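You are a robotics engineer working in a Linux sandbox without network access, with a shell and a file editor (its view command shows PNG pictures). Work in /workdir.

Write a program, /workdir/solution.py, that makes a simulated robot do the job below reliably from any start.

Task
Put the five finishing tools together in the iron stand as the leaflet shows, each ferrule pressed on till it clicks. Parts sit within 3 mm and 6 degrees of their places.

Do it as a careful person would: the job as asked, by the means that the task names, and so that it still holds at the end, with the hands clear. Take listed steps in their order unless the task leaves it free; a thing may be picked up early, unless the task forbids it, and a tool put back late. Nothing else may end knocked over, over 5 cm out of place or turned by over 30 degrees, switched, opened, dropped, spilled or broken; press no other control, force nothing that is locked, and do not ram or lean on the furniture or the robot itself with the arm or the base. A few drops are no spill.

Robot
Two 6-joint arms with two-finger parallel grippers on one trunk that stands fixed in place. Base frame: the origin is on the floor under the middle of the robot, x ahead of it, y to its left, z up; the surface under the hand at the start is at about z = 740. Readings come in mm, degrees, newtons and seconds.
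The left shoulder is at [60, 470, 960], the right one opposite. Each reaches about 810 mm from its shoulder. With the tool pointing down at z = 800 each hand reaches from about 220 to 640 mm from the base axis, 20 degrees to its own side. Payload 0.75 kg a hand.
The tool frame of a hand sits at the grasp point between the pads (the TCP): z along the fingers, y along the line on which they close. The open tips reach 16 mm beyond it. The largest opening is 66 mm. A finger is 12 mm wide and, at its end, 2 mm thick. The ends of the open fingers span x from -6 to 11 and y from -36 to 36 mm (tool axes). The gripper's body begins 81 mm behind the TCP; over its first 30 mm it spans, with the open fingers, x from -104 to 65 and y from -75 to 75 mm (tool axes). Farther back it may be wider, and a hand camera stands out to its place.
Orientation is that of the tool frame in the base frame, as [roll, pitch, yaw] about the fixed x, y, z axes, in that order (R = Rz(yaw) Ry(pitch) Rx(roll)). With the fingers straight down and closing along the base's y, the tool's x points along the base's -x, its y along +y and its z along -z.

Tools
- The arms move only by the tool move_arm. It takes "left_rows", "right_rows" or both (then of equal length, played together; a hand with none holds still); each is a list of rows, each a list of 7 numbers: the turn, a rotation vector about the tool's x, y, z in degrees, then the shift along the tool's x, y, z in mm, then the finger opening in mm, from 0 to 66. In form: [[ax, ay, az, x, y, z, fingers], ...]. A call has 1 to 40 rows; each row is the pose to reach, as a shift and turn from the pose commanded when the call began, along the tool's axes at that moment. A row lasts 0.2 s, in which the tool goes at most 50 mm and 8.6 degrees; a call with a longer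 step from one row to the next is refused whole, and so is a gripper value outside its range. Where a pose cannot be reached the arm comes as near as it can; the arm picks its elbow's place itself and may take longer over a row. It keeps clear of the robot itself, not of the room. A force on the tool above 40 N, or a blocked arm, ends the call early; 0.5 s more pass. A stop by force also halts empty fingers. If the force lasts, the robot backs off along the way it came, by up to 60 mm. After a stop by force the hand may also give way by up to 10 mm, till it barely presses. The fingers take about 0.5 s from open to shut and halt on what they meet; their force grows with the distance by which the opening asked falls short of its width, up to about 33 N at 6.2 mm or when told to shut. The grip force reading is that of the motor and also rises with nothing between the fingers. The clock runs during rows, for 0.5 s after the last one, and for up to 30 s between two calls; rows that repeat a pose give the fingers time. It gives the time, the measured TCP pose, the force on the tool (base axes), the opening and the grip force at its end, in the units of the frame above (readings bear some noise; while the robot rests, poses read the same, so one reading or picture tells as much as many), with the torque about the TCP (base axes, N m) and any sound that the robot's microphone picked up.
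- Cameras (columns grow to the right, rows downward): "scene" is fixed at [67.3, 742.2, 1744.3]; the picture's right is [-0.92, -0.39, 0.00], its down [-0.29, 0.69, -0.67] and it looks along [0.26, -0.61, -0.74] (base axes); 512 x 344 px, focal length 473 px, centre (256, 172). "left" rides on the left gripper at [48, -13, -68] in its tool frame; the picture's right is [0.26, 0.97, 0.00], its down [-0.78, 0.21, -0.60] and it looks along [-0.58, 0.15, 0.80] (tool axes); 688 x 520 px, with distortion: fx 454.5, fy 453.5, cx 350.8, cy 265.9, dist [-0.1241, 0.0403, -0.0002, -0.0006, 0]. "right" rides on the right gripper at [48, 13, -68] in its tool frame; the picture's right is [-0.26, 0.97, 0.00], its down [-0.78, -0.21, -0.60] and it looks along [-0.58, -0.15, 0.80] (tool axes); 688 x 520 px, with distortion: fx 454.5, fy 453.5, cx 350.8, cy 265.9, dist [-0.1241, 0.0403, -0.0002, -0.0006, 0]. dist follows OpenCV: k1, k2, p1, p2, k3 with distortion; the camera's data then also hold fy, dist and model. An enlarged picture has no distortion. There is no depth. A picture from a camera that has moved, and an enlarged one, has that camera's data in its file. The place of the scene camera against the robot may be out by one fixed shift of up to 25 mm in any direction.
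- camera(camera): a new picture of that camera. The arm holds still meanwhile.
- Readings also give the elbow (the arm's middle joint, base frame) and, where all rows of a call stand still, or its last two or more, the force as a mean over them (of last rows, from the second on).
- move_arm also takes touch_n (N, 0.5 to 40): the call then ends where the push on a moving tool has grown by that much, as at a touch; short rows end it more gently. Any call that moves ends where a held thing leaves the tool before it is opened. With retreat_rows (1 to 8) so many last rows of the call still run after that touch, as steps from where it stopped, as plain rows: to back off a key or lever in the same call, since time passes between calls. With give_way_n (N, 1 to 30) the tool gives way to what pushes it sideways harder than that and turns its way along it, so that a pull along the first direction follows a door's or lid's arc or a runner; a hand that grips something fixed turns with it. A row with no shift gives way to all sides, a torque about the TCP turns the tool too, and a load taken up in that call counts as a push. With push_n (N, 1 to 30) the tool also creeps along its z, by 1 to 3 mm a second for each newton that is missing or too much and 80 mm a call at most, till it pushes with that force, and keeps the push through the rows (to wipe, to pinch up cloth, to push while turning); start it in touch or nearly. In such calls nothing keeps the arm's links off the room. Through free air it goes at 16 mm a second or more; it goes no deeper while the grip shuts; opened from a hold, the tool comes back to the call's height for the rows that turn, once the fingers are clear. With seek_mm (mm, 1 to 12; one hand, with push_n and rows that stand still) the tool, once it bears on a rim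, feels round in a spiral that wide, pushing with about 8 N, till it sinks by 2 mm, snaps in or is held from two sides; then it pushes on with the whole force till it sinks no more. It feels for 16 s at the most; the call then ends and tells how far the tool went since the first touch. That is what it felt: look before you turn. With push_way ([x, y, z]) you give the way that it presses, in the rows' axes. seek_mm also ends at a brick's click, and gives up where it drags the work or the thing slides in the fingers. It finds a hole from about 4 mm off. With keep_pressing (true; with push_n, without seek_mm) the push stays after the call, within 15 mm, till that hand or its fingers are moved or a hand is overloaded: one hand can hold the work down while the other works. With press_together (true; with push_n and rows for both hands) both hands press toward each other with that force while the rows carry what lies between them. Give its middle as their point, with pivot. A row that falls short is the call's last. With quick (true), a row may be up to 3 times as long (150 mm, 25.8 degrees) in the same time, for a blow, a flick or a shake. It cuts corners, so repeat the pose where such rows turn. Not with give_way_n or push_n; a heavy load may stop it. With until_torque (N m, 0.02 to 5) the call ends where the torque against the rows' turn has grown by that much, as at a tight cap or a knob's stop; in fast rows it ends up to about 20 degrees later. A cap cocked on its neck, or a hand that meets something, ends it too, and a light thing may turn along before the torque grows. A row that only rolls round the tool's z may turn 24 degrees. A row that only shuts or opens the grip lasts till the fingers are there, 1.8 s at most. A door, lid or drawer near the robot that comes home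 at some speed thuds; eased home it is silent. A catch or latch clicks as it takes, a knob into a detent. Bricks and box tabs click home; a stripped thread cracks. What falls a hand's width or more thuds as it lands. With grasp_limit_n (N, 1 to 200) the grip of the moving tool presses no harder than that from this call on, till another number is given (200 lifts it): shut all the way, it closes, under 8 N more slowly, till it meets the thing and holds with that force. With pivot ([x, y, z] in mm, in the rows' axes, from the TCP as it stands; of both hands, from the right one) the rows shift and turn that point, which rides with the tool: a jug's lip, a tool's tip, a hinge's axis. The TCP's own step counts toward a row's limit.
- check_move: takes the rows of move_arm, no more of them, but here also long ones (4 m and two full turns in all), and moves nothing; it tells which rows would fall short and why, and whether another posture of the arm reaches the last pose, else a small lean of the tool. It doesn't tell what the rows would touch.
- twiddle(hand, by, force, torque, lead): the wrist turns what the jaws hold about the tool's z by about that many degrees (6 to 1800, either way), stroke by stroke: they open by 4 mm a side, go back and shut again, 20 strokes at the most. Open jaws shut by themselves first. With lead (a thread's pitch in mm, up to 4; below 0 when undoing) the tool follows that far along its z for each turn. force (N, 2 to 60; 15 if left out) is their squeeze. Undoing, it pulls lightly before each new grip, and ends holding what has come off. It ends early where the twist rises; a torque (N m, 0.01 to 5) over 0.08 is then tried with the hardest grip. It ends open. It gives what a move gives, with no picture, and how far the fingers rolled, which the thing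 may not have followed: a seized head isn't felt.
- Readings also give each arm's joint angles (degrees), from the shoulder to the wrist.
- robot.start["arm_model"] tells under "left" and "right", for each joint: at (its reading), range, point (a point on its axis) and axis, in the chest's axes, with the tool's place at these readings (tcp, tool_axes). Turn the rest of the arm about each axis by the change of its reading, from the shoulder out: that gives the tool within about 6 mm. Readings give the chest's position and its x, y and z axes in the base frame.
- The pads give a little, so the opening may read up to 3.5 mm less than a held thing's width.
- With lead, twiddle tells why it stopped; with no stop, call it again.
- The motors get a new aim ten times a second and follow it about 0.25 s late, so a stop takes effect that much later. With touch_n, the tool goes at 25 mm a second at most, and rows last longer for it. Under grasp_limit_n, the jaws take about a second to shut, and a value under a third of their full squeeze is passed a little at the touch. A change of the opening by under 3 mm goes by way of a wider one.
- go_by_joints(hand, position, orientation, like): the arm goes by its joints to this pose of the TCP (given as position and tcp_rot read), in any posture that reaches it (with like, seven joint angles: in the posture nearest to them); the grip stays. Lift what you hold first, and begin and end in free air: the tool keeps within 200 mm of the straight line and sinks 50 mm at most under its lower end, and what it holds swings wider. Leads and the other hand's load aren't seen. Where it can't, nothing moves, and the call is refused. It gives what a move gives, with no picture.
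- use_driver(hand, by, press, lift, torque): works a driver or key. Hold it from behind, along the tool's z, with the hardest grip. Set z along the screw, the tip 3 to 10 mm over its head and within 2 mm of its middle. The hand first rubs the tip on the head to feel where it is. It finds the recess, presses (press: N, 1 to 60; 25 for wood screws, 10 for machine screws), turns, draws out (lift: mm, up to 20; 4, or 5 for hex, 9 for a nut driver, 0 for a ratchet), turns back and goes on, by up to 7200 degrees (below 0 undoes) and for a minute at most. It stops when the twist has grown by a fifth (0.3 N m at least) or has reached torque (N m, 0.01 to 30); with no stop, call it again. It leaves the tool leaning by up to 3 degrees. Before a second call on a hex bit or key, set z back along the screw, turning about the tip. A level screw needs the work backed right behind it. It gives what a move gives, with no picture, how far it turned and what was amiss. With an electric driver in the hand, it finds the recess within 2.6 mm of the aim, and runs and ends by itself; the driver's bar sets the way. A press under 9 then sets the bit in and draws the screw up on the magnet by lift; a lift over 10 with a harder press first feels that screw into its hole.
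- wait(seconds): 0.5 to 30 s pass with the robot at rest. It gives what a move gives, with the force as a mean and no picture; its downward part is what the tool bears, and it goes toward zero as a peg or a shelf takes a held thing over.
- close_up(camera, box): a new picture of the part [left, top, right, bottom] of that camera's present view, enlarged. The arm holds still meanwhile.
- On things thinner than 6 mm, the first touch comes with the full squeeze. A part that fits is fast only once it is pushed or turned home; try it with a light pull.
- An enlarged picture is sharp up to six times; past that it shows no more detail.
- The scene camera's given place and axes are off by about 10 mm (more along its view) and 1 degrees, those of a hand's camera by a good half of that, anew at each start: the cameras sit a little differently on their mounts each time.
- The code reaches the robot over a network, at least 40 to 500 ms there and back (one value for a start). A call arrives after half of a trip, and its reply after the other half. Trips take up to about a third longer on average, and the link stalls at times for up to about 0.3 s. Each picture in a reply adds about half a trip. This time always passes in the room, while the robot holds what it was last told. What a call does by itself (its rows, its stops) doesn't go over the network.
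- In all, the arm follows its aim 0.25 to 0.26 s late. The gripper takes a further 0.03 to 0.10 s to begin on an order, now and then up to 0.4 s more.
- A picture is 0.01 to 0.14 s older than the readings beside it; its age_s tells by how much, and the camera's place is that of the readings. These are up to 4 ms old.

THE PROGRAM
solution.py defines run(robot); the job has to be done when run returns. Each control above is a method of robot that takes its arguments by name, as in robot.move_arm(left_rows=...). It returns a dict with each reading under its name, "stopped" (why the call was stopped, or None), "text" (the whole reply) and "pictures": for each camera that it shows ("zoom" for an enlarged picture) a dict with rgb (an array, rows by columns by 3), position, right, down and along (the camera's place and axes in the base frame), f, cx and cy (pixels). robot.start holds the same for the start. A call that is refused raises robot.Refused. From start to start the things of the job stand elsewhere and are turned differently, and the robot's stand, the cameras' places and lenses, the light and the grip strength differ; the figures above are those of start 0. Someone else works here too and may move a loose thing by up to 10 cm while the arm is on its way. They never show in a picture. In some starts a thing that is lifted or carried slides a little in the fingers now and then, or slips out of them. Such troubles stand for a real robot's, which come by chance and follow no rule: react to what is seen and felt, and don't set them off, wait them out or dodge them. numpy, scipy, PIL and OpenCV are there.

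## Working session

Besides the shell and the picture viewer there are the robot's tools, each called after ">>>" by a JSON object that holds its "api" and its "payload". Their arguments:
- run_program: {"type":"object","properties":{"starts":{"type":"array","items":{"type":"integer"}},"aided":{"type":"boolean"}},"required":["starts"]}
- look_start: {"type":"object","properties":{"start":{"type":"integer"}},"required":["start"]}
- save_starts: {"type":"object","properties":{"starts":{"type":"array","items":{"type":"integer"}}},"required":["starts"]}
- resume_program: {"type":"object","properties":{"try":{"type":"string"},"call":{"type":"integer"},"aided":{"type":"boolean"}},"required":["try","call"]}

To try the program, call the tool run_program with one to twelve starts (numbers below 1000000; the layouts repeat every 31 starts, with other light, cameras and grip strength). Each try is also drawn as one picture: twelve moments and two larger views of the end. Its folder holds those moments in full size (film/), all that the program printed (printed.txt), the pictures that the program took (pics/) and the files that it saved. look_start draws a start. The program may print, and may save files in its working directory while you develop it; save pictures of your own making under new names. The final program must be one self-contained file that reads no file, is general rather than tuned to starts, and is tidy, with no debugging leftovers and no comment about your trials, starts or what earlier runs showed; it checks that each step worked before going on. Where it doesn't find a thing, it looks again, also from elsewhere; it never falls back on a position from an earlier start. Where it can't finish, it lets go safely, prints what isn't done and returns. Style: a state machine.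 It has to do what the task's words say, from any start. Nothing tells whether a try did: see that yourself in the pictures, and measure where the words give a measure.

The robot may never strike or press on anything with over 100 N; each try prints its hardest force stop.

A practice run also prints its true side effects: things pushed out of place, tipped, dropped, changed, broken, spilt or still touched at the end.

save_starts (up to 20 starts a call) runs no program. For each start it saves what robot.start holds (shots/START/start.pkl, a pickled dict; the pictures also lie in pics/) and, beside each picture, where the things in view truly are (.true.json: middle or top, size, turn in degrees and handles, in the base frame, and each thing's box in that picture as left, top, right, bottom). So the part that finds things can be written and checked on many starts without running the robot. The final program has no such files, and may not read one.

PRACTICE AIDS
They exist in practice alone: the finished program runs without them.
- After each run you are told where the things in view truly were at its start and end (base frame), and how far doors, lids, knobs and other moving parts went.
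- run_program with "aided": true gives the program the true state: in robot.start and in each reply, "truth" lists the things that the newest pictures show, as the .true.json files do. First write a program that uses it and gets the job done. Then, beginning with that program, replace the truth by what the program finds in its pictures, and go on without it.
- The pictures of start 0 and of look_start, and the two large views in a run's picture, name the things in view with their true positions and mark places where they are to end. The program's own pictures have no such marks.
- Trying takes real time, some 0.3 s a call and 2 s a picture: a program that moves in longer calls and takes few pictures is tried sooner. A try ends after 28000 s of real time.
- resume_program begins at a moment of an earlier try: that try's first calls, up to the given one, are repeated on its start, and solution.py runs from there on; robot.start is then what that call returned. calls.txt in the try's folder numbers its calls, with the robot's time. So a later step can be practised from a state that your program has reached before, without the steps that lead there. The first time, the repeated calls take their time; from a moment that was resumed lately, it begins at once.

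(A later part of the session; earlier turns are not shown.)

View /workdir/tmp/a.png

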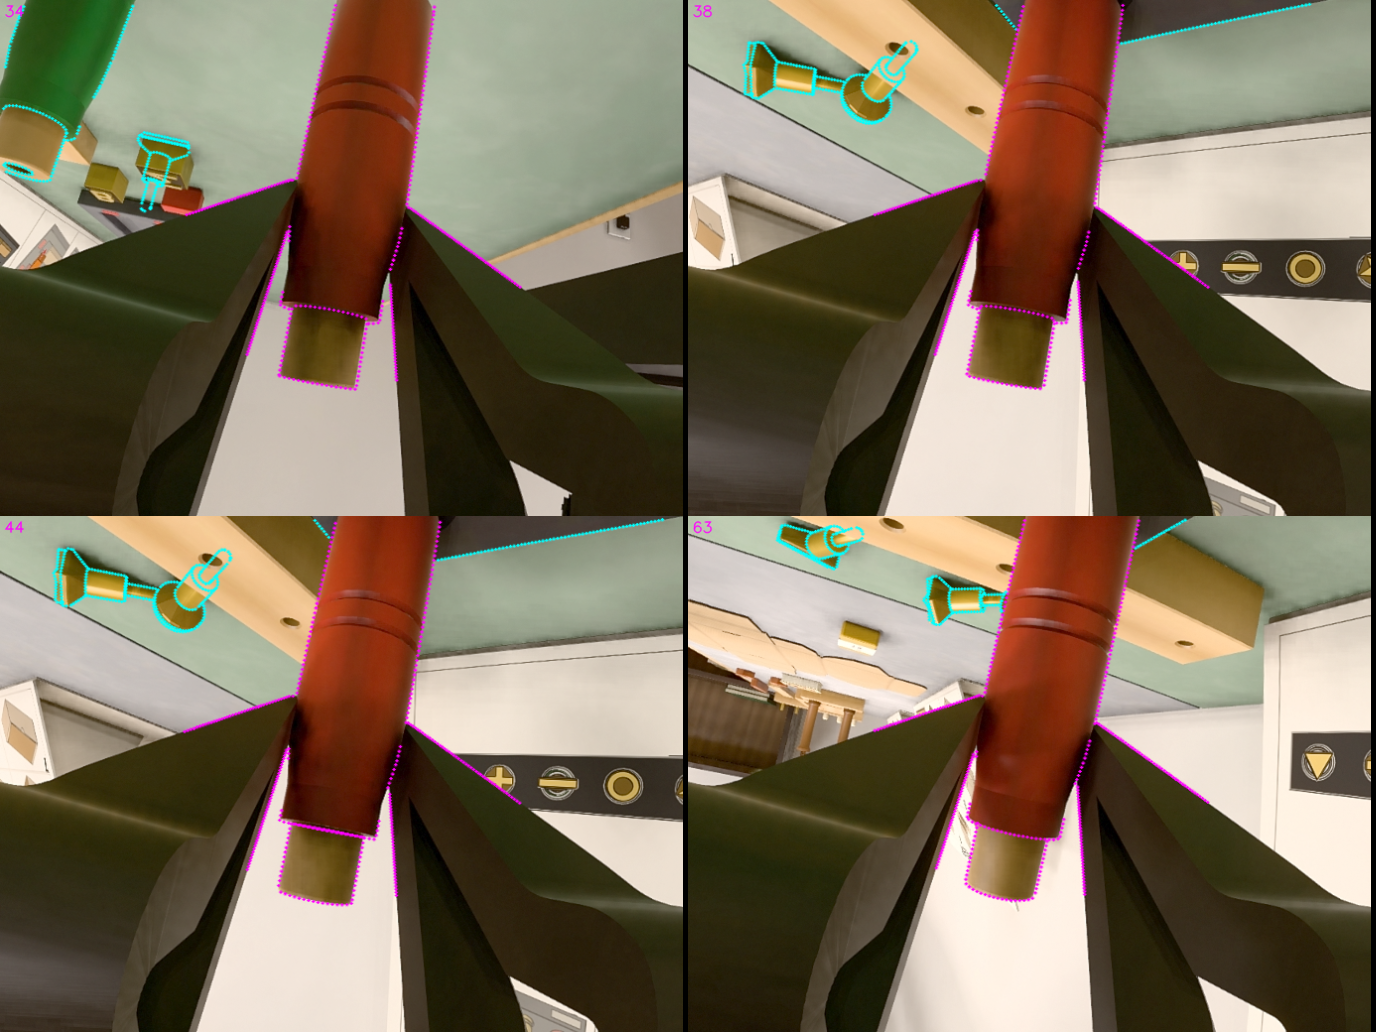

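```bash
cd /workdir; cat src/i_plan.py
```

```text
# ---------------------------------------------------------------------------------------------------------------------
# Planning: free room, postures, grasps and paths
# ---------------------------------------------------------------------------------------------------------------------

PARKED = np.array([0, -15, 105, 0, 90, 0]) * DEG
BACK_OFF = 55.0
RELAY_COST, HOPELESS = 8.0, 85.0
NO_FIT = np.full((2, 12, 2, len(HEADINGS)), np.inf)


def cell_of(spots):
    cells = np.clip((spots - MAP_CORNER + 0.5).astype(int), 0, np.array(MAP_SIZE) - 1)
    return cells[..., 0] * MAP_SIZE[1] + cells[..., 1]


class Obstacles:
    """The table, the leaning leaflets behind it and everything on it, as upright prisms."""

    def __init__(self, things, chart):
        self.wall = chart.wall
        heights = np.zeros(MAP_SIZE, np.uint8)
        pieces = [apply(thing.pose, piece) for thing in things for piece in thing.kind.shape.pieces]
        for piece in sorted(pieces, key=lambda piece: piece[:, 2].max()):
            outline = cv2.convexHull(np.round((piece[:, :2] - MAP_CORNER)[:, ::-1] * 8).astype(np.int32))
            top = LEVELS[np.searchsorted(LEVELS[:-1], piece[:, 2].max() - TABLE - 0.7)]
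            cv2.fillConvexPoly(heights, outline, int(top), cv2.LINE_8, 3)
        heights = np.maximum(heights, chart.clutter)
        self.levels = np.intersect1d(LEVELS, np.flatnonzero(np.bincount(heights.ravel()))).astype(np.float32)
        self.gaps = np.zeros((heights.size, len(self.levels)), np.float16)
        for k, top in enumerate(self.levels):
            self.gaps[:, k] = signed_distance(heights >= top).ravel()

    def distance(self, points):
        height = points[..., 2] - TABLE
        result = 0.97 * self.wall.ravel()[cell_of(points[..., :2] - height[..., None] * [0.24, 0])].astype(float)
        low = height < self.levels.max(initial=-100) + 80
        if low.any():
            aside = self.gaps[cell_of(points[low][:, :2])].astype(np.float32)
            above = height[low][:, None].astype(np.float32) - self.levels
            outside = np.sqrt((np.maximum(aside, 0) ** 2 + np.maximum(above, 0) ** 2).min(1))
            result[low] = np.minimum(result[low], outside + np.maximum(aside, above).min(1, initial=0))
        return result

    def room(self, tools, balls):
        """How much room is left round balls (x, y, z, radius) that ride with the tool, at each tool pose."""
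        return (self.distance(apply(tools, balls[:, :3])) - balls[:, 3]).min(-1)


def headroom(tools, balls):
    """The same for the table."""
    return (tools[..., 2, :3] @ balls[:, :3].T + tools[..., 2, 3:] - balls[:, 3]).min(-1) - TABLE


def load_balls(kind, local):
    """Balls that enclose a part held at a pose in the tool's frame."""
    corners = np.concatenate([step for piece in kind.shape.pieces
                              for step in np.linspace(piece, np.roll(piece, 1, 0), 7)])
    points = corners[np.unique(np.round(corners / 4), axis=0, return_index=True)[1]]
    middle = np.linspace(corners[:, 2].min(), corners[:, 2].max(), 9)[1:-1]
    radius = kind.width / 2
    return np.r_[np.c_[apply(local, points), np.zeros(len(points))],
                 np.c_[apply(local, middle[:, None] * UP), np.full(len(middle), radius)]]


def strain(q):
    """The cost of postures near a joint's limit, near full stretch or near a straight wrist."""
    inside = np.minimum(q - LOWEST, HIGHEST - q) / DEG
    cost = (np.maximum(0, 1 - inside / [15, 7, 30, 25, 25, 15]) ** 2).sum(-1) * 3 + 0.15 * abs(q[..., 3])
    return np.where((inside > 2).all(-1), cost, np.inf)


def backed(tools, distance):
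    return tools @ pose(None, (0, 0, -distance))


def reach_cost(hand, obstacles, tools, opening, least):
    """The cost of bringing the fingers to each tool pose: posture and room, there and on the way in."""
    low = headroom(tools, gripper_balls(max(opening - 7, 0)))
    cost = np.where(low > -1.3, strain(hand.joints(tools)) + 2 * np.exp(-np.maximum(low, -2) / 1.2), np.inf)
    able = np.isfinite(cost)
    others = [strain(hand.joints(T)) for T in (backed(tools[able], BACK_OFF), shifted(tools[able], 35 * UP))]
    cost[able] += 0.2 * sum(others)
    room = np.full(cost.shape, np.inf)
    balls = gripper_balls(opening)
    for distance in (0, 10, 22, 37, BACK_OFF):
        able = np.isfinite(cost) & (room > least)
        room[able] = np.minimum(room[able], obstacles.room(backed(tools[able], distance), balls) + 0.01 * distance)
    tightness = 6 * np.exp(-np.maximum(room, 0.5) / 1.5) + 12 * np.maximum(0.5 - room, 0)
    return np.where(room > least, cost + tightness, np.inf)


def gripping_cost(hand, obstacles, tools, width, least):
    """The same for gripping, with fingers that do not point upward; closing out of level costs extra."""
    able = (tools[..., 2, 2] < 0.15) & (abs(tools[..., 2, 1]) < 0.72)
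    cost = np.full(able.shape, np.inf)
    cost[able] = reach_cost(hand, obstacles, tools[able], width + 6, least) + 10 * tools[able][:, 2, 1] ** 2
    return cost


def alike(kind, T):
    """The poses that look like T, turned about the part's axis."""
    return T @ spin(2, HEADINGS[::len(HEADINGS) // kind.fold if kind.fold else 1])


def blindness(hand, kind, grasps):
    """The cost of a camera that misses the part's lower end, or looks across its axis and so must judge distance."""
    cameras = grasps @ hand.mount
    sight = unit(apply(grasps, PINCH) - cameras[..., :3, 3])
    unseen = ~hand.lens.inside(hand.lens.project(inv(cameras)[..., :3, 3]), -30)
    return 12.0 * unseen + (kind is not HANDLE) * 2.5 * (1 - sight[..., 2] ** 2)


def fitting_costs(hand, obstacles, kind, goal):
    """The cost of fitting a part with each of its listed grasps, at the best of the turns that look alike."""
    cost = gripping_cost(hand, obstacles, goal @ kind.grasps, kind.width, 0.5) + blindness(hand, kind, kind.grasps)
    step = len(HEADINGS) // kind.fold if kind.fold else 1
    return np.min([np.roll(cost, k, -1) for k in range(0, len(HEADINGS), step)], axis=0) + kind.fouling


def aversion(part, tools):
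    """The cost of tool poses that are turned much like those at which a part could not be taken."""
    return sum(4 * np.exp(6 * (np.trace(inv(failed) @ tools, axis1=1, axis2=2) - 4)) for failed in part.failed_grips)


def restable(kind, grasps):
    """Whether a part that is held so can be set down without the gripper meeting the table."""
    rests = np.concatenate([alike(kind, rest)[::1 if kind.fold else 4] for rest in kind.rests[:-1]])
    return headroom(rests[:, None] @ grasps, gripper_balls(kind.width - 1)).max(0) > -1.3


class Pick:
    """The best grasp of a part, counting what it then costs to fit it or to set it down again.
    It is sought at random, and in a tight place ever more closely round the best finds."""

    def __init__(self, hands, obstacles, part, fits=NO_FIT, count=3000):
        self.cost, self.hand, self.obstacles, self.part = np.inf, None, obstacles, part
        relay_cost = RELAY_COST + 4 * part.relays
        for hand, fit in zip(hands, fits):
            self.search(hand, part.kind, fit, relay_cost, count)
        for hand, fit in zip(hands, NO_FIT):
            if part.kind.name in HEADS and self.cost > relay_cost + 6:
                self.search(hand, TANGS[part.kind.name], fit, relay_cost + 5, count)

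    def search(self, hand, kind, fit, relay_cost, count):
        T, chance = self.part.pose, np.random.default_rng(count)
        tilt, side = chance.uniform(0, 1.25, count), chance.normal(heading(T[:3, 3] - hand.base[:3, 3]), 0.8, count)
        way = (spin(2, side) @ spin(1, np.pi - tilt))[:, :3, 2] @ T[:3, :3]
        cant = chance.choice([0, 0, 0.3, 0.7], count) * chance.uniform(-1, 1, count)
        roll = chance.integers(0, 2, count) * np.pi + cant
        angles = np.c_[np.arccos(-way[:, 2]), roll, np.arctan2(way[:, 1], way[:, 0])]
        for blur in np.array([12, 8, 5, 3, 1]) * DEG:
            best = self.best_of(angles, 2 * blur, hand, kind, fit, relay_cost)
            if self.cost < relay_cost + 2 or not len(best):
                break
            angles = chance.normal(best.repeat(60, 0), blur)

    def best_of(self, angles, apart, hand, kind, fit, relay_cost):
        """Keeps the best of some grasps, each given by its lean, roll and heading. Tells good ones that lie apart."""
        lean, roll, around = angles.T
        flip, cant = (np.cos(roll) < 0).astype(int), wrap(roll, np.pi)
        grasps = kind.grasp(lean, roll, around)
        tools, askew = self.part.pose @ grasps, abs(grasps[:, 2, 1])
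        row = abs(lean[:, None] - kind.leans).argmin(1)
        onward = fit[row, flip, np.round(around / HEADINGS[1]).astype(int) % len(HEADINGS)] + 25 * abs(cant)
        relay = relay_cost + 3 * abs(lean - kind.natural_lean)
        direct = (abs(lean - kind.leans[row]) < 4 * DEG) & (onward < relay)
        onward = np.where(direct, onward, relay) + 10 * askew + aversion(self.part, tools)
        able = (lean > kind.lean_range[0]) & (lean < kind.lean_range[1]) & (askew < kind.most_askew)
        spans, costs = kind.width + 3.5 * np.digitize(askew, [0.08, 0.3]), np.full(len(angles), np.inf)
        for span in np.unique(spans):
            some = np.flatnonzero(able & (spans == span) & (onward < min(self.cost, costs.min() + 3)))
            least = max(-10, 0.5 - self.cost / 12)
            costs[some] = gripping_cost(hand, self.obstacles, tools[some], span, least) + onward[some]
            some = some[costs[some].argsort()]
            some, costs[some[150:]] = some[:150], np.inf
            square = kind.grasp(lean[some], flip[some] * np.pi, around[some])
            costs[some[kind.fouls(square, kind.width + 0.8) | kind.fouls(grasps[some], span + 4)]] = np.inf
            costs[some] += 25 * ~(direct[some] | restable(kind, square))
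        order = costs.argsort()
        k = order[0]
        if costs[k] < self.cost:
            self.cost, self.hand, self.grasp, self.width, self.span = costs[k], hand, grasps[k], kind.width, spans[k]
        best = order[np.sort(np.unique(np.round(angles[order] / apart), axis=0, return_index=True)[1])[:16]]
        return angles[best[np.isfinite(costs[best])]]


class Shove:
    """The best of many random strokes of the shut fingers over the table that push a part to where it can be taken."""

    STEP, LONGEST, LIFT = 2.0, 80, 2.5

    def __init__(self, hands, obstacles, part, count=30000):
        self.cost, self.obstacles, self.part = np.inf, obstacles, part
        self.body = load_balls(part.kind, np.eye(4))
        outcomes = {}
        for hand in hands:
            for cost, tool, stroke, T in self.strokes(hand, count):
                key = (*np.round(apply(T, 30 * UP)[:2] / 8), round(heading((T @ inv(part.pose))[:2, 0]) / 0.25))
                cost -= 0.15 * min(obstacles.distance(apply(T, part.kind.grip * UP)[None])[0] - 45, 0)
                outcomes[key] = min(outcomes.get(key, (np.inf,)), (cost, hand, tool, stroke, T), key=lambda way: way[0])
        for cost, hand, tool, stroke, T in sorted(outcomes.values(), key=lambda way: way[0])[:150]:
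            cost += 0.4 * self.scatter(tool, stroke) if cost + RELAY_COST < self.cost else np.inf
            if cost + RELAY_COST < self.cost:
                cost += min(Pick(hands, obstacles, Thing(part.kind, T), count=1500).cost, 30 - 0.1 * norm(stroke))
                if cost < self.cost:
                    self.cost, self.hand, self.stroke, self.result = cost, hand, stroke, T
                    self.grasp = inv(part.pose) @ tool

    def starts(self, hand, count):
        """Tool poses just over the table beside the part, with their costs."""
        part, chance = self.part, np.random.default_rng(count)
        side = chance.normal(heading(part.middle - hand.base[:3, 3]), 0.7, count)
        tools = spin(2, side) @ spin(1, np.pi - chance.uniform(0, 1.1, count)) @ spin(2, chance.uniform(-3, 3, count))
        aside = chance.uniform(-1, 1, (count, 3)) * (part.kind.shape.radius + 15)
        tools[:, :3, 3] = part.middle + aside - tools[:, :3, :3] @ PINCH
        tools[:, 2, 3] += self.LIFT - headroom(tools, gripper_balls(0))
        tools = tools[abs(self.contact(tools, part.pose)[0] + 7) < 4.5]
        for distance in (8, 18):
            tools = tools[self.contact(backed(tools, distance), part.pose)[0] < -2.5]
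        costs = reach_cost(hand, self.obstacles, tools, 0, 1.0)
        chosen = np.flatnonzero(np.isfinite(costs))[:500]
        return tools[chosen], costs[chosen]

    def strokes(self, hand, count):
        """Feasible strokes: the cost of each, the tool's pose at its start, its shift, and the part's pose after it."""
        part, body, obstacles = self.part, self.body, self.obstacles
        tools, costs = (np.repeat(each, 20, 0) for each in self.starts(hand, count))
        ways = np.tile(level(circle(1, 20), 0), (len(tools) // 20, 1))
        poses = np.tile(part.pose, (len(tools), 1, 1))
        able = np.flatnonzero((self.contact(tools, poses)[1] * ways).sum(1) > 0)
        tight = min(obstacles.room(part.pose, body), 0) - 3
        for length in np.arange(1, self.LONGEST / self.STEP + 1) * self.STEP:
            now = spin(2, np.zeros(len(able)), ways[able] * length) @ tools[able]
            depth, normal, point = self.contact(now, poses[able])
            poses[able] = self.pushed(poses[able], depth, normal, point, ways[able])
            fine = np.where(depth > 0, abs(normal[:, 2]) < 0.75, (depth > -1) | (length < 18))
            fine &= (obstacles.room(now, gripper_balls(0)) > 1) & (obstacles.room(poses[able], body) > tight)
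            fine &= np.isfinite(strain(hand.joints(now)))
            for k in able[fine & (depth > 0)] if length % 6 == 0 else ():
                yield 0.2 * costs[k] + 0.02 * length, tools[k], ways[k] * length, poses[k].copy()
            able = able[fine]

    def scatter(self, tool, stroke):
        """By how many mm the outcomes of a stroke differ if the part lies a little to one side or the other."""
        way, corners = unit(stroke), self.part.kind.shape.corners
        poses = np.array([shifted(self.part.pose, aside * np.cross(UP, way)) for aside in (-2.5, 2.5)])
        for length in np.arange(0, norm(stroke), self.STEP) + self.STEP:
            poses = self.pushed(poses, *self.contact(np.array([shifted(tool, way * length)] * 2), poses), way)
        return max(norm(apply(poses[0], corners) - apply(poses[1], corners)).max() - 8, 0)

    def contact(self, tools, poses):
        """How deep the shut fingers reach into the part's balls, and the normal and the place of that touch."""
        body = self.body
        centres = apply(inv(tools) @ poses, body[:, :3])
        beyond = centres @ SHUT_FINGERS[:, :3].T + SHUT_FINGERS[:, 3]
        depths = body[:, 3] - np.where(beyond.max(-1) > 0, norm(np.maximum(beyond, 0)), beyond.max(-1))
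        rows, deepest = np.arange(len(tools)), depths.argmax(1)
        normals = unit(np.exp(np.minimum(beyond[rows, deepest], 20) / 1.5) @ SHUT_FINGERS[:, :3])
        points = centres[rows, deepest] - normals * body[deepest, 3:]
        turned = lambda vectors: np.einsum("nij,nj->ni", tools[:, :3, :3], vectors)
        return depths[rows, deepest], turned(normals), turned(points) + tools[:, :3, 3]

    def pushed(self, poses, depths, normals, points, ways):
        """How the part slides and turns on the table as fingers that hardly slip push it out of their way."""
        kind = self.part.kind
        pivots = apply(poses, kind.shape.middle * (1.4 if kind.name in HEADS else 1))
        along = unit(unit(normals * [1, 1, 0]) + ways)
        moves = along * (np.maximum(depths, 0) / np.maximum((along * normals).sum(1), 0.5))[:, None]
        levers = np.cross(UP, points - pivots) / (0.7 * kind.shape.radius)
        turns = (levers * moves).sum(1) / (1 + norm(levers) ** 2)
        shifts = moves - levers * turns[:, None]
        return spin(2, turns / (0.7 * kind.shape.radius), pivots + shifts) @ spin(2, 0 * turns, -pivots) @ poses


def cheapest(cost, count):
    """A mask of the few lowest finite costs."""
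    return np.isfinite(cost) & (cost <= np.partition(cost.ravel(), count - 1)[count - 1])


def free_spots(obstacles, count):
    """Places on the table, within reach of the hands, with room round them."""
    spots = np.array([(x, y) for x in range(260, 500, 15) for y in range(-240, 300, 15)], float)
    room = obstacles.gaps[cell_of(spots), 0].astype(float)
    score = np.minimum(room, 60) - 0.03 * abs(spots[:, 1]) - 0.02 * abs(spots[:, 0] - 350)
    for _ in range(count):
        spot = spots[score.argmax()]
        if score.max() > 20:
            yield spot
        score[norm(spots - spot) < 70] = 0


def resting_costs(hand, obstacles, kind, rests, grasps):
    """The cost of each grasp at each pose on the table, for each of the turns that look alike."""
    turns = alike(kind, np.eye(4))
    tools = rests[:, None, None] @ turns[:, None] @ grasps
    skew = abs(tools[..., 2, 1]) + (tools[..., 2, 2] > -0.2)
    able = skew < skew.min(1, keepdims=True) + 0.1
    able[:, np.arange(len(turns)) % 3 > 0] &= len(turns) < len(HEADINGS) or kind.name in HEADS
    cost = np.full(able.shape, np.inf)
    cost[able] = gripping_cost(hand, obstacles, tools[able], kind.width, 1.0)
    return cost


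def plan_relay(hands, hand, now, later, kind, grasp, fits):
    """Where to set a held part down, so that a hand can fit it later: the cost, and the part's pose."""
    head = kind.name in HEADS
    rests = np.array([spin(2, turn, (*spot, 0)) @ rest for spot in free_spots(now, 8)
                      for rest in kind.rests[:-1] for turn in (HEADINGS[::3] if head else [0])]).reshape(-1, 4, 4)
    down = resting_costs(hand, now, kind, rests, grasp[None])[..., 0]
    able = np.isfinite(down.min(1))
    if not able.any():
        return np.inf, None
    rests, down = rests[able], down[able]
    tools = kind.rests[0] @ alike(kind, np.eye(4))[:, None, None, None] @ kind.grasps
    skew = (abs(tools[..., 2, 1]) + (tools[..., 2, 2] > -0.2)).min(0)
    distinct = np.arange(len(HEADINGS)) < len(HEADINGS) // (kind.fold or len(HEADINGS))
    onward = np.full(len(rests), 20.0)
    for other, fit in zip(hands, fits):
        chosen = cheapest(np.where(distinct, fit + 10 * skew ** 2, np.inf), 6)
        cost = resting_costs(other, later, kind, rests, kind.grasps[chosen]).min(1) + fit[chosen]
        onward = np.minimum(onward, cost.min(1, initial=np.inf))
    best = (down.min(1) + onward).argmin()
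    return down[best].min() + onward[best], alike(kind, rests[best])[down[best].argmin()]


def plan_view(hand, obstacles, point, distance, toward):
    """A posture from which the camera sees a point between the fingers, about along a direction; and its cost."""
    tilt, side, roll = np.meshgrid(np.arange(-32, 81, 8) * DEG, np.arange(-75, 76, 25) * DEG, np.arange(-2, 3) * 0.7)
    radial = heading(point - hand.base[:3, 3])
    tools = (spin(2, radial + side, point) @ spin(1, np.pi - tilt) @ spin(2, roll)).reshape(-1, 4, 4)
    eye = hand.mount[:3, 3]
    sight = unit(np.array([6, 0, 28]) - eye)
    tools = tools @ pose(None, -eye - distance * sight)
    q = hand.joints(tools)
    cost = 0.2 * strain(q) + 8 * (1 - tools[:, :3, :3] @ sight @ toward) + 0.1 * norm(q - hand.q)
    able = np.isfinite(cost)
    balls = gripper_balls(OPEN)
    room = np.minimum(obstacles.room(tools[able], balls), headroom(tools[able], balls))
    cost[able] += np.where(room > 15, 0, np.inf)
    best = np.where(np.isfinite(cost), cost, np.inf).argmin()
    return q[best], cost[best] if np.isfinite(cost[best]) else np.inf


def plan_path(hand, obstacles, goal, balls):
    """Joint waypoints to a posture, as low as leaves room; near its ends the path may be as tight as they are."""
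    def room(q):
        tools = hand.frames(q)[-1]
        return np.minimum(obstacles.room(tools, balls), headroom(tools, balls)), tools[..., :3, 3]

    ends = np.array([hand.q, goal])
    end_room, end_points = room(ends)

    def shortfall(a, b):
        left, points = room(np.linspace(a, b, int(abs(b - a) @ [55, 55, 40, 20, 20, 10]) + 3))
        wanted = (end_room - 2 + 0.12 * norm(points[:, None] - end_points)).min(1, initial=14)
        return max((wanted - left).max(), 0)

    def raised(q):
        T = hand.tool(q)
        inward = unit((hand.base - T)[:3, 3] * [1, 1, 0])
        steps = [(30, 0), (60, 0), (95, 0), (95, 50), (135, 0), (135, 60), (190, 60), (190, 140)]
        vias = [(up + back / 2, hand.joints(shifted(T, up * UP + back * inward))) for up, back in steps]
        return [(0, q, 0)] + [(cost, via, shortfall(q, via)) for cost, via in vias if within_limits(via)]

    pairs = sorted(itertools.product(raised(hand.q), raised(goal)), key=lambda pair: pair[0][0] + pair[1][0])
    best = (np.inf, None)
    for detour in (0, 0.3, 0.6, 1):
        for (_, a, short_a), (_, b, short_b) in pairs[::-4 if detour else 1]:
            if max(short_a, short_b) < best[0]:
                middle = (a + b) / 2
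                middle[1:5] += detour * (PARKED - middle)[1:5]
                path = [a, middle, b] if detour else [a, b]
                short = max(short_a, short_b, *map(shortfall, path, path[1:]))
                best = min(best, (short, [*path, goal]), key=lambda option: option[0])
                if short == 0:
                    return best[1]
    return best[1] if best[0] < 10 else None
```

```bash
cd /workdir; cat src/e_models.py
```

```text
# ---------------------------------------------------------------------------------------------------------------------
# The things. A part's frame has z along its axis, from its lower end as it sits in the stand.
# ---------------------------------------------------------------------------------------------------------------------

TOOLS = [("red", "star"), ("yellow", "ring"), ("green", "bar"), ("blue", "cross"), ("white", "triangle")]
SOCKETS = [-100.0, -50.0, 0.0, 50.0, 100.0]     # along the stand's x, from the label, which is on its -y side
LABEL = np.array([(x, -24, z) for x in range(-115, -80, 4) for z in (12, 14, 19, 24, 26)], float)
STAND_HEIGHT, SOCKET_DEPTH = 34.0, 24.0
HANDLE_LENGTH, TENON_LENGTH, TANG_LENGTH = 90.0, 13.4, 20.0
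PINCH = np.array([3.8, 0.0, 12.5])              # where the finger tips bear on a part (tool frame)
HEADINGS = np.arange(60) * 6 * DEG


def polygon(radius, count, first=90):
    return circle(radius, count) @ rz(first * DEG)[:2, :2].T


def stand_shape():
    rings = [level(rectangle(250, 48), 2.8), level(rectangle(250, 48), 33.2), level(rectangle(248.4, 46.4), 34)]
    shape = Shape().loft(rings, creases=(1,))
    for x in SOCKETS:
        shape.rim(12.4, 32.8, centre=(x, 0))
    return shape.solid(rings[0], level(rectangle(250, 48), 32.5))


def handle_shape():
    shoulder = HANDLE_LENGTH - TENON_LENGTH
    body = [(10.9, 0), (11.8, 0.8), (11.8, 52), (11.3, 60), (10.25, 67), (9.9, 71), (9.9, shoulder)]
    tenon = [(7.5, shoulder), (7.5, HANDLE_LENGTH)]
    shape = Shape().turned(body + tenon, creases=(7,)).rim(3.37, HANDLE_LENGTH)
    return shape.turned_solid(body).turned_solid(tenon)


def ferrule_shape():
    shape = Shape().turned([(9.84, 0), (9.84, 13.5)], creases=(0, 1))
    shape.rim(7.73, 13.5, wall=1).rim(7.73, 0, facing=-1, wall=1)
    for k in range(12):
        shape.solid(*[level(circle(r, 12)[[k - 1, k]], z) for r in (8.0, 9.9) for z in (0, 13.5)])
    return shape


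def head_shape(motif, plate, bore=None):
    tang = [(1.1, 0.25), (2.1, 0.85), (2.7, 1.8), (2.95, 2.95), (2.95, TANG_LENGTH)]
    shank = [(6.5, TANG_LENGTH), (6.5, 38.1)]
    root = polygon(6.5, len(plate), heading(plate[0] + plate[1]) / DEG - 180 / len(plate))
    flare = [level(root, 38.1), level(plate, 45), level(plate, 48)]
    face = [level(motif, 48), level(motif, 51.1)]
    shape = Shape().turned(tang + shank, creases=(4, 5, 6)).loft(flare, creases=(2,)).loft(face, creases=(0, 1))
    if bore:
        shape.rim(bore, 51.1)
    shape.turned_solid(tang).turned_solid(shank).solid(*flare)
    for ends in zip(motif, np.roll(motif, 1, 0)) if len(motif) in (10, 12) else [motif]:
        shape.solid(*[level(np.r_[ends, [[0, 0]]], z) for z in (48, 51.1)])
    return shape


def blunted(outline, cut):
    ends = [outline + cut * unit(np.roll(outline, way, 0) - outline) for way in (1, -1)]
    return np.stack(ends, 1).reshape(-1, 2)


def star_outline(outer, inner):
    return np.stack([polygon(outer, 5), polygon(inner, 5, 126)], 1).reshape(-1, 2)


def cross_outline(length, width):
    arm = np.array([[length, -width], [length, width], [width, width]])
    return np.concatenate([arm @ rz(k * np.pi / 2)[:2, :2].T for k in range(4)])


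def finger_rings(side):
    sections = [(-19.4, 18.76, 5.0, 24.5, -35), (-1.08, 8.77, -0.11, 1.74, 15.82)]
    return [level(np.array([[x1, y0], [x1, y1], [x0, y1], [x0, y0]])[::side] * [1, side], z)
            for x0, x1, y0, y1, z in sections]


@lru_cache(64)
def finger_shape(opening):
    """Both fingers, as far as the hand's camera sees them."""
    shape = Shape()
    for side in (1, -1):
        rings = [ring + [0, side * opening / 2, 0] for ring in finger_rings(side)]
        root = level(rectangle(54, 25) + [2, side * (opening / 2 + 18.5)], -44)
        shape.loft(rings).solid(*rings).solid(rings[0], root, root - 14 * UP)
    shape.edges = shape.edges[shape.edges[:, [2, 5]].min(1) > -22]
    return shape


def finger_points():
    """Points on the +y finger of the shut gripper, each with the room that it needs."""
    base, tip = finger_rings(1)
    points = []
    for z in (15.8, 12, 8, 3, -3, -10, -18, -26, -35, -46, -60):
        a, b, c, d = tip + (base - tip) * (15.82 - max(z, -46)) / 50.82
        ring = np.r_[[a, d], np.linspace(b, c, 3 + int((16 - z) / 24))]
        points.append(np.c_[ring[:, :2], np.full(len(ring), z), np.full(len(ring), 0.05 * (16 - z))])
    return np.concatenate(points)


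FINGER = finger_points()
PADS = np.linspace(*[np.linspace(ring[0], ring[3], 3) for ring in finger_rings(1)], 15)[6:].reshape(-1, 3)
SHUT_FINGERS = hull_planes(np.concatenate([ring[1:3] * [1, side, 1] for ring in finger_rings(1) for side in (1, -1)]))
GRIPPER = np.array([(x, y, -89, 16) for x in (-7, 9) for y in range(-65, 66, 13)]
                   + [(x, y, z, 17) for x, z in ((-100, -122), (-87, -116), (-73, -110)) for y in (-13, 0, 13)]
                   + [(26, 0, -94, 16), (42, 0, -90, 17), (56, 14, -82, 19), (56, -14, -82, 19), (-12, 0, -118, 34),
                      (-48, 0, -115, 23), (-90, 0, -135, 28), (0, 0, -152, 45), (0, 0, -200, 48)], float)


def gripper_balls(opening):
    finger = FINGER + [0, opening / 2, 0, 0]
    return np.r_[finger, finger * [1, -1, 1, 1], GRIPPER]


def resting(shape, R):
    """The pose of a shape that is turned by R and rests on the table, with its middle over the origin."""
    middle = R @ shape.middle
    return pose(R, [-middle[0], -middle[1], TABLE - (shape.corners @ R[2]).min()])


def lying(shape, roll, balance):
    """How a shape comes to rest on its side, given the height of its centre of mass."""
    options = [resting(shape, ry(tilt * DEG) @ rz(roll * DEG)) for tilt in range(70, 91)]
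    return min(options, key=lambda T: apply(T, [0, 0, balance])[2])


def tolerance(aside, height, tilt, turn):
    return np.array([aside, aside, height, tilt * DEG, tilt * DEG, turn * DEG])


@dataclass(eq=False)
class Kind:
    name: str
    shape: Shape
    rests: list = ()                # the poses in which it rests on the table, the usual one first
    fold: int = 1                   # how many turns about its axis look alike; 0 for all


@dataclass(eq=False, kw_only=True)
class Part(Kind):
    grip: float                     # the height at which the fingers take it
    width: float                    # its width there
    grip_tolerance: np.ndarray
    lean_range: np.ndarray          # the angles between the fingers and its axis at which it can be held
    leans: np.ndarray               # those at which it can be fitted
    seat: float                     # the height of its place on its bearer
    depth: float                    # how deep the two engage
    safe_depth: float               # from which depth on it may be let go
    capture: float                  # how far off the middle it still goes in

    def __post_init__(self):
        self.natural_lean = np.arccos(self.rests[0][2, 2])
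        self.most_askew = 0.6 if self.natural_lean else 0.35
        self.grasps = self.grasp(*np.meshgrid(self.leans, [0, np.pi], HEADINGS, indexing="ij"))
        self.fouling = np.where(self.fouls(self.grasps, self.width + 0.8), np.inf, 0)

    def grasp(self, lean, roll, around):
        """Tool poses in the part's frame. Rolled by 0 the camera is below the fingers, by pi above them."""
        tools = spin(2, around) @ spin(1, np.pi - lean) @ spin(2, roll) @ pose(None, -PINCH)
        tools[..., 2, 3] += self.grip - np.clip(self.leans[0] - lean, 0, 0.3) * 17      # steep ones shun a flare
        return tools

    def fouls(self, grasps, opening):
        """Whether the fingers' inner faces would meet the part at an opening."""
        pads = PADS + [0, opening / 2, 0]
        return self.shape.distance(apply(grasps, np.r_[pads, pads * [1, -1, 1]])).min(-1) < 0


def head_kind(name, fold, rolls, *outlines):
    shape = head_shape(*outlines)
    return Part(name, shape, [lying(shape, roll, 34) for roll in rolls] + [resting(shape, ry(np.pi))], fold,
                grip=29, width=13, grip_tolerance=tolerance(1.1, 0.8, 2.2, 3),
                lean_range=np.array([30, 140]) * DEG, leans=np.arange(63, 92, 7) * DEG,
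                seat=HANDLE_LENGTH - TANG_LENGTH, depth=TANG_LENGTH, safe_depth=12, capture=1.3)


def round_kind(name, shape, **details):
    return Part(name, shape, [resting(shape, np.eye(3)), resting(shape, ry(np.pi / 2))], 0, **details)


STAND = Kind("stand", stand_shape(), [pose(None, (0, 0, TABLE))])
HANDLE = round_kind("handle", handle_shape(), grip=56, width=23.5, grip_tolerance=tolerance(1.6, 2, 3, 4),
                    lean_range=np.array([0, 84]) * DEG, leans=np.arange(0, 81, 8) * DEG,
                    seat=STAND_HEIGHT - SOCKET_DEPTH, depth=SOCKET_DEPTH, safe_depth=14, capture=2.4)
FERRULE = round_kind("ferrule", ferrule_shape(), grip=8.5, width=19.7, grip_tolerance=tolerance(1.1, 1, 2.2, 5),
                     lean_range=np.array([0, 74]) * DEG, leans=np.arange(0, 71, 7) * DEG,
                     seat=HANDLE_LENGTH - TENON_LENGTH, depth=TENON_LENGTH, safe_depth=4, capture=0.75)
HEADS = {kind.name: kind for kind in (
    head_kind("star", 5, [90], star_outline(13, 5.55), blunted(polygon(14.4, 5), 0.7)),
    head_kind("ring", 0, [0], circle(11.7), circle(12.5), 7.0),
    head_kind("bar", 2, [90, 0], rectangle(30, 6.2), rectangle(32, 7.4)),
    head_kind("cross", 4, [0, 45], cross_outline(12, 3), np.delete(cross_outline(13, 3.7), [2, 5, 8, 11], 0)),
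    head_kind("triangle", 3, [90], polygon(13.5, 3), blunted(polygon(15.2, 3), 0.8)))}
TANGS = {name: replace(kind, grip=10.5, width=5.9) for name, kind in HEADS.items()}     # held so, only to move them
```

```bash
cd /workdir; cat src/c_view.py; cat src/d_arm.py
```

```text
# ---------------------------------------------------------------------------------------------------------------------
# Pictures
# ---------------------------------------------------------------------------------------------------------------------

PAINTS = ["other", "table", "red", "green", "blue", "yellow", "white", "wood", "dark"]      # brass counts as yellow
TABLE_TINT = np.array([-0.07, -0.23, 5.05])


def sample(image, pixels, blend=cv2.INTER_LINEAR):
    """The image's values at an array of (column, row) positions."""
    flat = np.ascontiguousarray(pixels, np.float32).reshape(-1, 2)
    count = len(flat)
    grid = np.r_[flat, np.zeros((256 - count % 256, 2), np.float32)].reshape(-1, 256, 2)
    values = cv2.remap(image, grid, None, blend, borderMode=cv2.BORDER_REPLICATE)
    return values.reshape(-1, *image.shape[2:])[:count].reshape(*pixels.shape[:-1], *image.shape[2:])


def edge_field(tone):
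    """Each pixel's edge as a vector at twice the angle of its normal, nearly 1 long for a clear edge."""
    gx, gy = (cv2.Sobel(tone, -1, *order, scale=1 / 8) for order in ((1, 0), (0, 1)))
    ones = np.ones((1, 3))
    field = np.dstack([cv2.transform(gx * gx - gy * gy, ones), cv2.transform(2 * gx * gy, ones)])
    return field / (cv2.transform(gx * gx + gy * gy, ones) + 16)[..., None]


def doubled(normals):
    return np.c_[normals[:, 0] ** 2 - normals[:, 1] ** 2, 2 * normals[:, 0] * normals[:, 1]].astype(np.float32)


def tints(rgb):
    """Each pixel as the logarithms of red over green, of blue over green and of green."""
    logs = np.log(cv2.GaussianBlur(rgb.astype(np.float32), (0, 0), 0.9) + 4)
    return cv2.transform(logs, np.array([[1.0, -1, 0], [0, -1, 1], [0, 1, 0]]))


def table_tint(tint, guess, reach):
    """The table's tint in a picture: the commonest one near a guess."""
    some = tint[::5, ::5].reshape(-1, 3)
    some = some[some[:, 2] > 4]
    for radius in np.geomspace(reach, 0.025, 4):
        near = some[norm((some[:, :2] - guess[:2]) * [1, 0.7]) < radius]
        if len(near) < 400:
            break
        guess = np.median(near, axis=0)
    return guess


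def paints(tint):
    """Each pixel's index in PAINTS, from its tint less the table's."""
    a, b, light = np.moveaxis(tint, -1, 0)
    grey = (a > 0.05) & (a < 0.22) & (b > -0.17)
    warm = (a > 0.17) & (a < 0.5)
    rules = {"table": (abs(a) <= 0.05) & (b > -0.14) & (b < 0.055) & (light > -1.1),
             "red": (a > 0.55) & (b < -0.2), "green": (a < -0.2) & (b < -0.25), "blue": (a < -0.12) & (b > 0.25),
             "yellow": warm & (b < -0.48) & (light > -1.25), "white": grey & (light > -0.5),
             "wood": warm & (b < -0.02) & (light > -0.45), "dark": light < -0.5}
    return np.select(list(rules.values()), [PAINTS.index(name) for name in rules]).astype(np.uint8)


def brassy(tint):
    """Where a tint is too deep a yellow for wood, even in the shade."""
    return tint[..., 1] < 0.75 * tint[..., 2] - 0.6


class Picture:
    """An image with its lens. The camera's frame has x to the right, y down and z along the view."""

    def __init__(self, data):
        self.rgb = np.ascontiguousarray(data["rgb"])
        self.size = np.array(self.rgb.shape[1::-1])
        self.focal = np.array([data["f"], data.get("fy", data["f"])])
        self.centre = np.array([data["cx"], data["cy"]]) - 0.5
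        self.dist = np.array(data.get("dist", np.zeros(5)), float)
        u, _, v = np.linalg.svd(np.c_[data["right"], data["down"], data["along"]])
        self.given = pose(u @ v, data["position"])
        self.data = data

    @cached_property
    def tone(self):
        return np.sqrt(cv2.GaussianBlur(self.rgb.astype(np.float32), (0, 0), 0.7) + 6) * 16

    @cached_property
    def half(self):
        lens = {key: self.data[key] / 2 for key in ("f", "fy", "cx", "cy") if key in self.data}
        return Picture({**self.data, **lens, "rgb": cv2.resize(self.rgb, None, None, 0.5, 0.5, cv2.INTER_AREA)})

    def halved(self, times):
        return self.half.halved(times - 1) if times else self

    def project(self, points):
        flat = points[..., :2] / np.maximum(points[..., 2:], 1.0)
        x, y = flat[..., 0], flat[..., 1]
        k1, k2, p1, p2, _ = self.dist
        r2 = x * x + y * y
        gain = 1 + k1 * r2 + k2 * r2 * r2
        bent = np.stack([x * gain + 2 * p1 * x * y + p2 * (r2 + 2 * x * x),
                         y * gain + 2 * p2 * x * y + p1 * (r2 + 2 * y * y)], -1)
        return bent * self.focal + self.centre

    def rays(self, pixels):
        pixels = np.asarray(pixels, float)
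        rays = np.concatenate([(pixels - self.centre) / self.focal, np.ones((*pixels.shape[:-1], 1))], -1)
        for _ in range(6):
            rays[..., :2] += (pixels - self.project(rays)) / self.focal
        return unit(rays)

    def inside(self, pixels, border=3):
        return ((pixels > border) & (pixels < self.size - 1 - border)).all(-1)

    def outline(self, shape, T, spacing, exact=True):
        """Points on the edges that show of a shape at pose T (camera frame): (shape frame), pixels, pixel normals."""
        eye = inv(T)[:3, 3]
        e = shape.edges
        facing1, facing2 = (((eye - e[:, :3]) * e[:, k:k + 3]).sum(1) > 0 for k in (6, 9))
        e = e[(facing1 != facing2) | (facing1 & (e[:, 12] > 0))]
        a, b = apply(T, e[:, :3]), apply(T, e[:, 3:6])
        ua, ub = self.project(a), self.project(b)
        length = norm(ub - ua) * (np.minimum(a[:, 2], b[:, 2]) > 15) * (self.inside(ua, -60) | self.inside(ub, -60))
        ends = np.cumsum(length)
        total = length.sum()
        marks = np.arange(spacing / 2, total, max(spacing, total / 260))
        i = np.searchsorted(ends, marks)
        points = e[i, 3:6] + ((ends[i] - marks) / length[i])[:, None] * (e[i, :3] - e[i, 3:6])
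        pixels = self.project(apply(T, points))
        normals = unit(ub[i] - ua[i])[:, ::-1] * [1, -1]
        outward = self.project(apply(T, points + 0.2 * (e[i, 6:9] + e[i, 9:12]))) - pixels
        normals *= np.where((outward * normals).sum(1) < 0, -1, 1)[:, None]
        keep = self.inside(pixels)
        if exact:
            keep &= ~shape.hides(eye, points, -0.25)
        return points[keep], pixels[keep], normals[keep]

    def edge_profile(self, pixels, normals, reach):
        """How strongly the colour changes at each whole step from -reach to reach along the normals."""
        steps = np.arange(-reach - 1, reach + 2)[None, :, None] * normals[:, None]
        along = normals[:, None, ::-1] * [1, -1]
        line = sum(sample(self.tone, pixels[:, None] + steps + k * along) for k in (-1.2, 0, 1.2)) / 3
        return norm(line[:, 2:] - line[:, :-2]) / 2

    def edge_candidates(self, pixels, normals, reach, count=4):
        """The strongest edges near each pixel: their offsets along the normal, and their strengths."""
        s = self.edge_profile(pixels, normals, reach)
        left, mid, right = s[:, :-2], s[:, 1:-1], s[:, 2:]
        peaks = np.where((mid > left) & (mid >= right), mid, 0)
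        offsets = np.arange(1 - reach, reach) + 0.5 * (right - left) / np.maximum(2 * mid - left - right, 1e-3)
        best = np.argsort(-peaks, 1)[:, :count]
        return np.take_along_axis(offsets, best, 1), np.take_along_axis(peaks, best, 1)
# ---------------------------------------------------------------------------------------------------------------------
# The arms: waist, shoulder, elbow, forearm roll, wrist and tool roll
# ---------------------------------------------------------------------------------------------------------------------

SHOULDERS = {"left": (60, 470, 960), "right": (60, -470, 960)}
UPPER_ARM, FOREARM, HAND = (59.55, 0, 300), 300.0, 199.73
JOINTS = [(2, (0, 0, 0)), (1, (0, 0, 0)), (1, UPPER_ARM), (2, (0, 0, FOREARM)), (1, (0, 0, 0)), (2, (0, 0, HAND))]
LOWEST = np.array([-130, -70, 20, -173, 6, -173]) * DEG
HIGHEST = np.array([130, 71, 160, 173, 123, 173]) * DEG
PLAY = np.array([0.3, 0.75, 0.42, 0.15, 0.17, 0.25]) * DEG          # how far friction lets each joint trail its aim
SCATTER = np.array([0.08, 0.12, 0.25, 0.08, 0.05, 0.1]) * DEG       # how much more a joint misses when it is driven
SAG = np.array([[0, 0, 0], [1.0, 0.5, 0.2], [0, 0.7, 0.15], [0, 0, 2.3], [0, 0, 0.7], [0, 0, 0]]) * DEG
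OPEN = 66.0


def links(base, q):
    frames = [base]
    for k, (axis, origin) in enumerate(JOINTS):
        frames.append(frames[-1] @ spin(axis, q[..., k], origin))
    return frames[1:]


def joints_for(base, T):
    """The joint angles that put the tool at one pose or at each of many; NaN where that is too far."""
    T = inv(base) @ T
    wrist = T[..., :3, 3] - HAND * T[..., :3, 2]
    upper, crank = norm(UPPER_ARM), np.arctan2(UPPER_ARM[0], UPPER_ARM[2])
    cosine = (norm(wrist) ** 2 - upper ** 2 - FOREARM ** 2) / (2 * upper * FOREARM)
    bend = np.arccos(np.where(abs(cosine) <= 1, cosine, np.nan))
    waist = np.arctan2(wrist[..., 1], wrist[..., 0])
    lean = np.arctan2(norm(wrist[..., :2]), wrist[..., 2])
    lean = lean - np.arctan2(FOREARM * np.sin(bend), upper + FOREARM * cosine)
    M = spin(1, -lean - bend) @ spin(2, -waist) @ T
    return np.stack([waist, lean - crank, bend + crank, np.arctan2(M[..., 1, 2], M[..., 0, 2]),
                     np.arccos(np.clip(M[..., 2, 2], -1, 1)), np.arctan2(M[..., 2, 1], -M[..., 2, 0])], -1)


def within_limits(q, margin=0.0):
    return ((q > LOWEST + margin) & (q < HIGHEST - margin)).all(-1)


def jacobian(frames):
    """How each joint nudges the tool."""
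    axes = np.array([frame[:3, axis] for frame, (axis, _) in zip(frames, JOINTS)])
    levers = np.array([frames[-1][:3, 3] - frame[:3, 3] for frame in frames])
    return np.c_[np.cross(axes, levers), axes].T


def sag(q):
    """How far gravity pulls each joint off its aim."""
    frames = links(np.eye(4), q)
    spans = np.diff([frames[k][..., :3, 3] for k in (1, 2, 3, 5)], axis=0) / FOREARM
    axes = np.stack([frame[..., :3, axis] for frame, (axis, _) in zip(frames, JOINTS)])
    return np.einsum("js,j...x,s...x->...j", SAG, axes, np.cross(UP, spans))


class Arm:
    """Drives one arm to joint readings. A joint trails its aim by its sag, by its play and by a rest that is learnt."""

    def __init__(self, robot, side):
        self.robot, self.side = robot, side
        self.base = pose(None, SHOULDERS[side])
        self.signs = np.array([-1, 1, 1, -1, 1, -1] if side == "left" else [1] * 6)
        self.aim = None                     # the commanded tool pose
        self.way = np.zeros(6)              # which way each joint was last driven
        self.trim = np.zeros(6)
        self.opening = OPEN
        self.clicks = 0
        self.read(robot.start)

    def read(self, reply):
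        value = lambda name: np.array(reply[f"{self.side}_{name}"], float)
        coarse = np.delete(value("joint angles"), 2) * self.signs * DEG
        frames = links(self.base, coarse)
        tool = pose(Rotation.from_euler("xyz", value("tcp_rot") * DEG).as_matrix(), value("position"))
        weights = np.repeat([1 / 0.06, 1 / (0.06 * DEG)], 3)
        A = np.r_[jacobian(frames) * weights[:, None], np.eye(6) / (0.03 * DEG)]
        self.q = coarse + np.linalg.lstsq(A, np.r_[gap(frames[-1], tool) * weights, np.zeros(6)], rcond=None)[0]
        self.width = float(value("grip_width"))
        self.clicks += any(sound in reply["text"] for sound in ("snap", "click"))

    def aim_for(self, q, way):
        return links(self.base, q - sag(q) - self.trim + PLAY * way)[-1]

    def jump(self, q):
        """Goes by the robot's own joint move, after which the commanded pose is known."""
        aim = self.aim_for(q, 0)
        like = np.insert(q * self.signs / DEG, 2, 0)
        angles = Rotation.from_matrix(aim[:3, :3]).as_euler("xyz", degrees=True)
        self.read(self.robot.go_by_joints(hand=self.side, position=aim[:3, 3].tolist(), orientation=angles.tolist(),
                                          like=like.tolist()))
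        self.aim = aim

    def send(self, aims, opening=None):
        """Commands tool poses, one a row. Tells whether all of them ran."""
        self.opening = self.opening if opening is None else float(opening)
        rows = [[*(rotvec(T[:3, :3]) / DEG), *T[:3, 3], self.opening] for T in inv(self.aim) @ np.array(aims)]
        reply = self.robot.move_arm(**{f"{self.side}_rows": np.round(rows, 4).tolist()})
        self.aim = aims[-1]
        self.read(reply)
        return not reply["stopped"]

    def follow(self, legs, pace=32.0):
        """Runs along legs, each a list of joint waypoints, at most so many mm a row and slower at each leg's ends."""
        aims, before = [], self.q
        for leg in legs:
            path = np.r_[[before], leg]
            fine = np.concatenate([np.linspace(a, b, 8, endpoint=False) for a, b in zip(path, path[1:])] + [path[-1:]])
            tools = links(self.base, fine)[-1]
            strides = [max(norm(s[:3]), 260 * norm(s[3:]), 1e-6) for s in map(gap, tools, tools[1:])]
            marks = np.r_[0, np.cumsum(strides)]
            count = int(marks[-1] / pace) + 1
            speeds = np.ones(1) if marks[-1] < pace / 3 else np.r_[0.3, 0.7, np.ones(count - 1), 0.6, 0.2]
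            for q in np.array([np.interp(np.cumsum(speeds) / speeds.sum() * marks[-1], marks, c) for c in fine.T]).T:
                self.way = np.where(abs(q - before) > 0.02 * DEG, np.sign(q - before), self.way)
                aims.append(self.aim_for(q, self.way))
                before = q
        aims = spaced(self.aim, aims) + aims[-1:]
        done = all(self.send(aims[k:k + 40]) for k in range(0, len(aims), 40))
        self.learn(before, 0.5 * done)
        return done

    def nudge(self, change, free=True):
        """Turns some joints a little; the others are aimed at the middle of their play, where they stay put."""
        goal = self.q + change
        self.way = np.sign(change)
        done = self.send(spaced(self.aim, [self.aim_for(goal, self.way)]))
        self.learn(goal, 0.25 * (done and free))
        return done

    def learn(self, goal, share):
        self.trim = np.clip(self.trim + share * (self.q - goal), -1.0 * DEG, 1.0 * DEG)

    def set_fingers(self, opening):
        """Moves the fingers while the arm rests in the middle of its play."""
        return self.nudge(np.zeros(6), False) and self.send([self.aim] * 2, opening)

    def regain(self, shift):
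        """After a stop the commanded pose is not known: gets clear by a shift (tool axes) and commands it anew."""
        self.read(self.robot.move_arm(**{f"{self.side}_rows": [[0, 0, 0, *map(float, shift), self.opening]] * 2}))
        self.jump(self.q)


def cheapest_change(J, error):
    """The joint change that best removes a weighted error, counting the scatter of each joint that is driven."""
    options = []
    for chosen in itertools.product((0, 1), repeat=6):
        A = J * chosen
        change = np.linalg.solve(A.T @ A + np.eye(6) / (3 * DEG) ** 2, A.T @ error) * chosen
        options.append((norm(error - A @ change) ** 2 + ((A * SCATTER) ** 2).sum(), change))
    return min(options[1:], key=lambda option: option[0])[1]


def spaced(start, aims):
    """The aims, with more between them where a row would be too long."""
    result = []
    for a, b in zip([start, *aims], aims):
        step = gap(a, b)
        count = int(max(norm(step[:3]) / 48, norm(step[3:]) / (8.3 * DEG))) + 1
        result += [nudged(a, step * k / count) for k in range(1, count + 1)]
    return result
```

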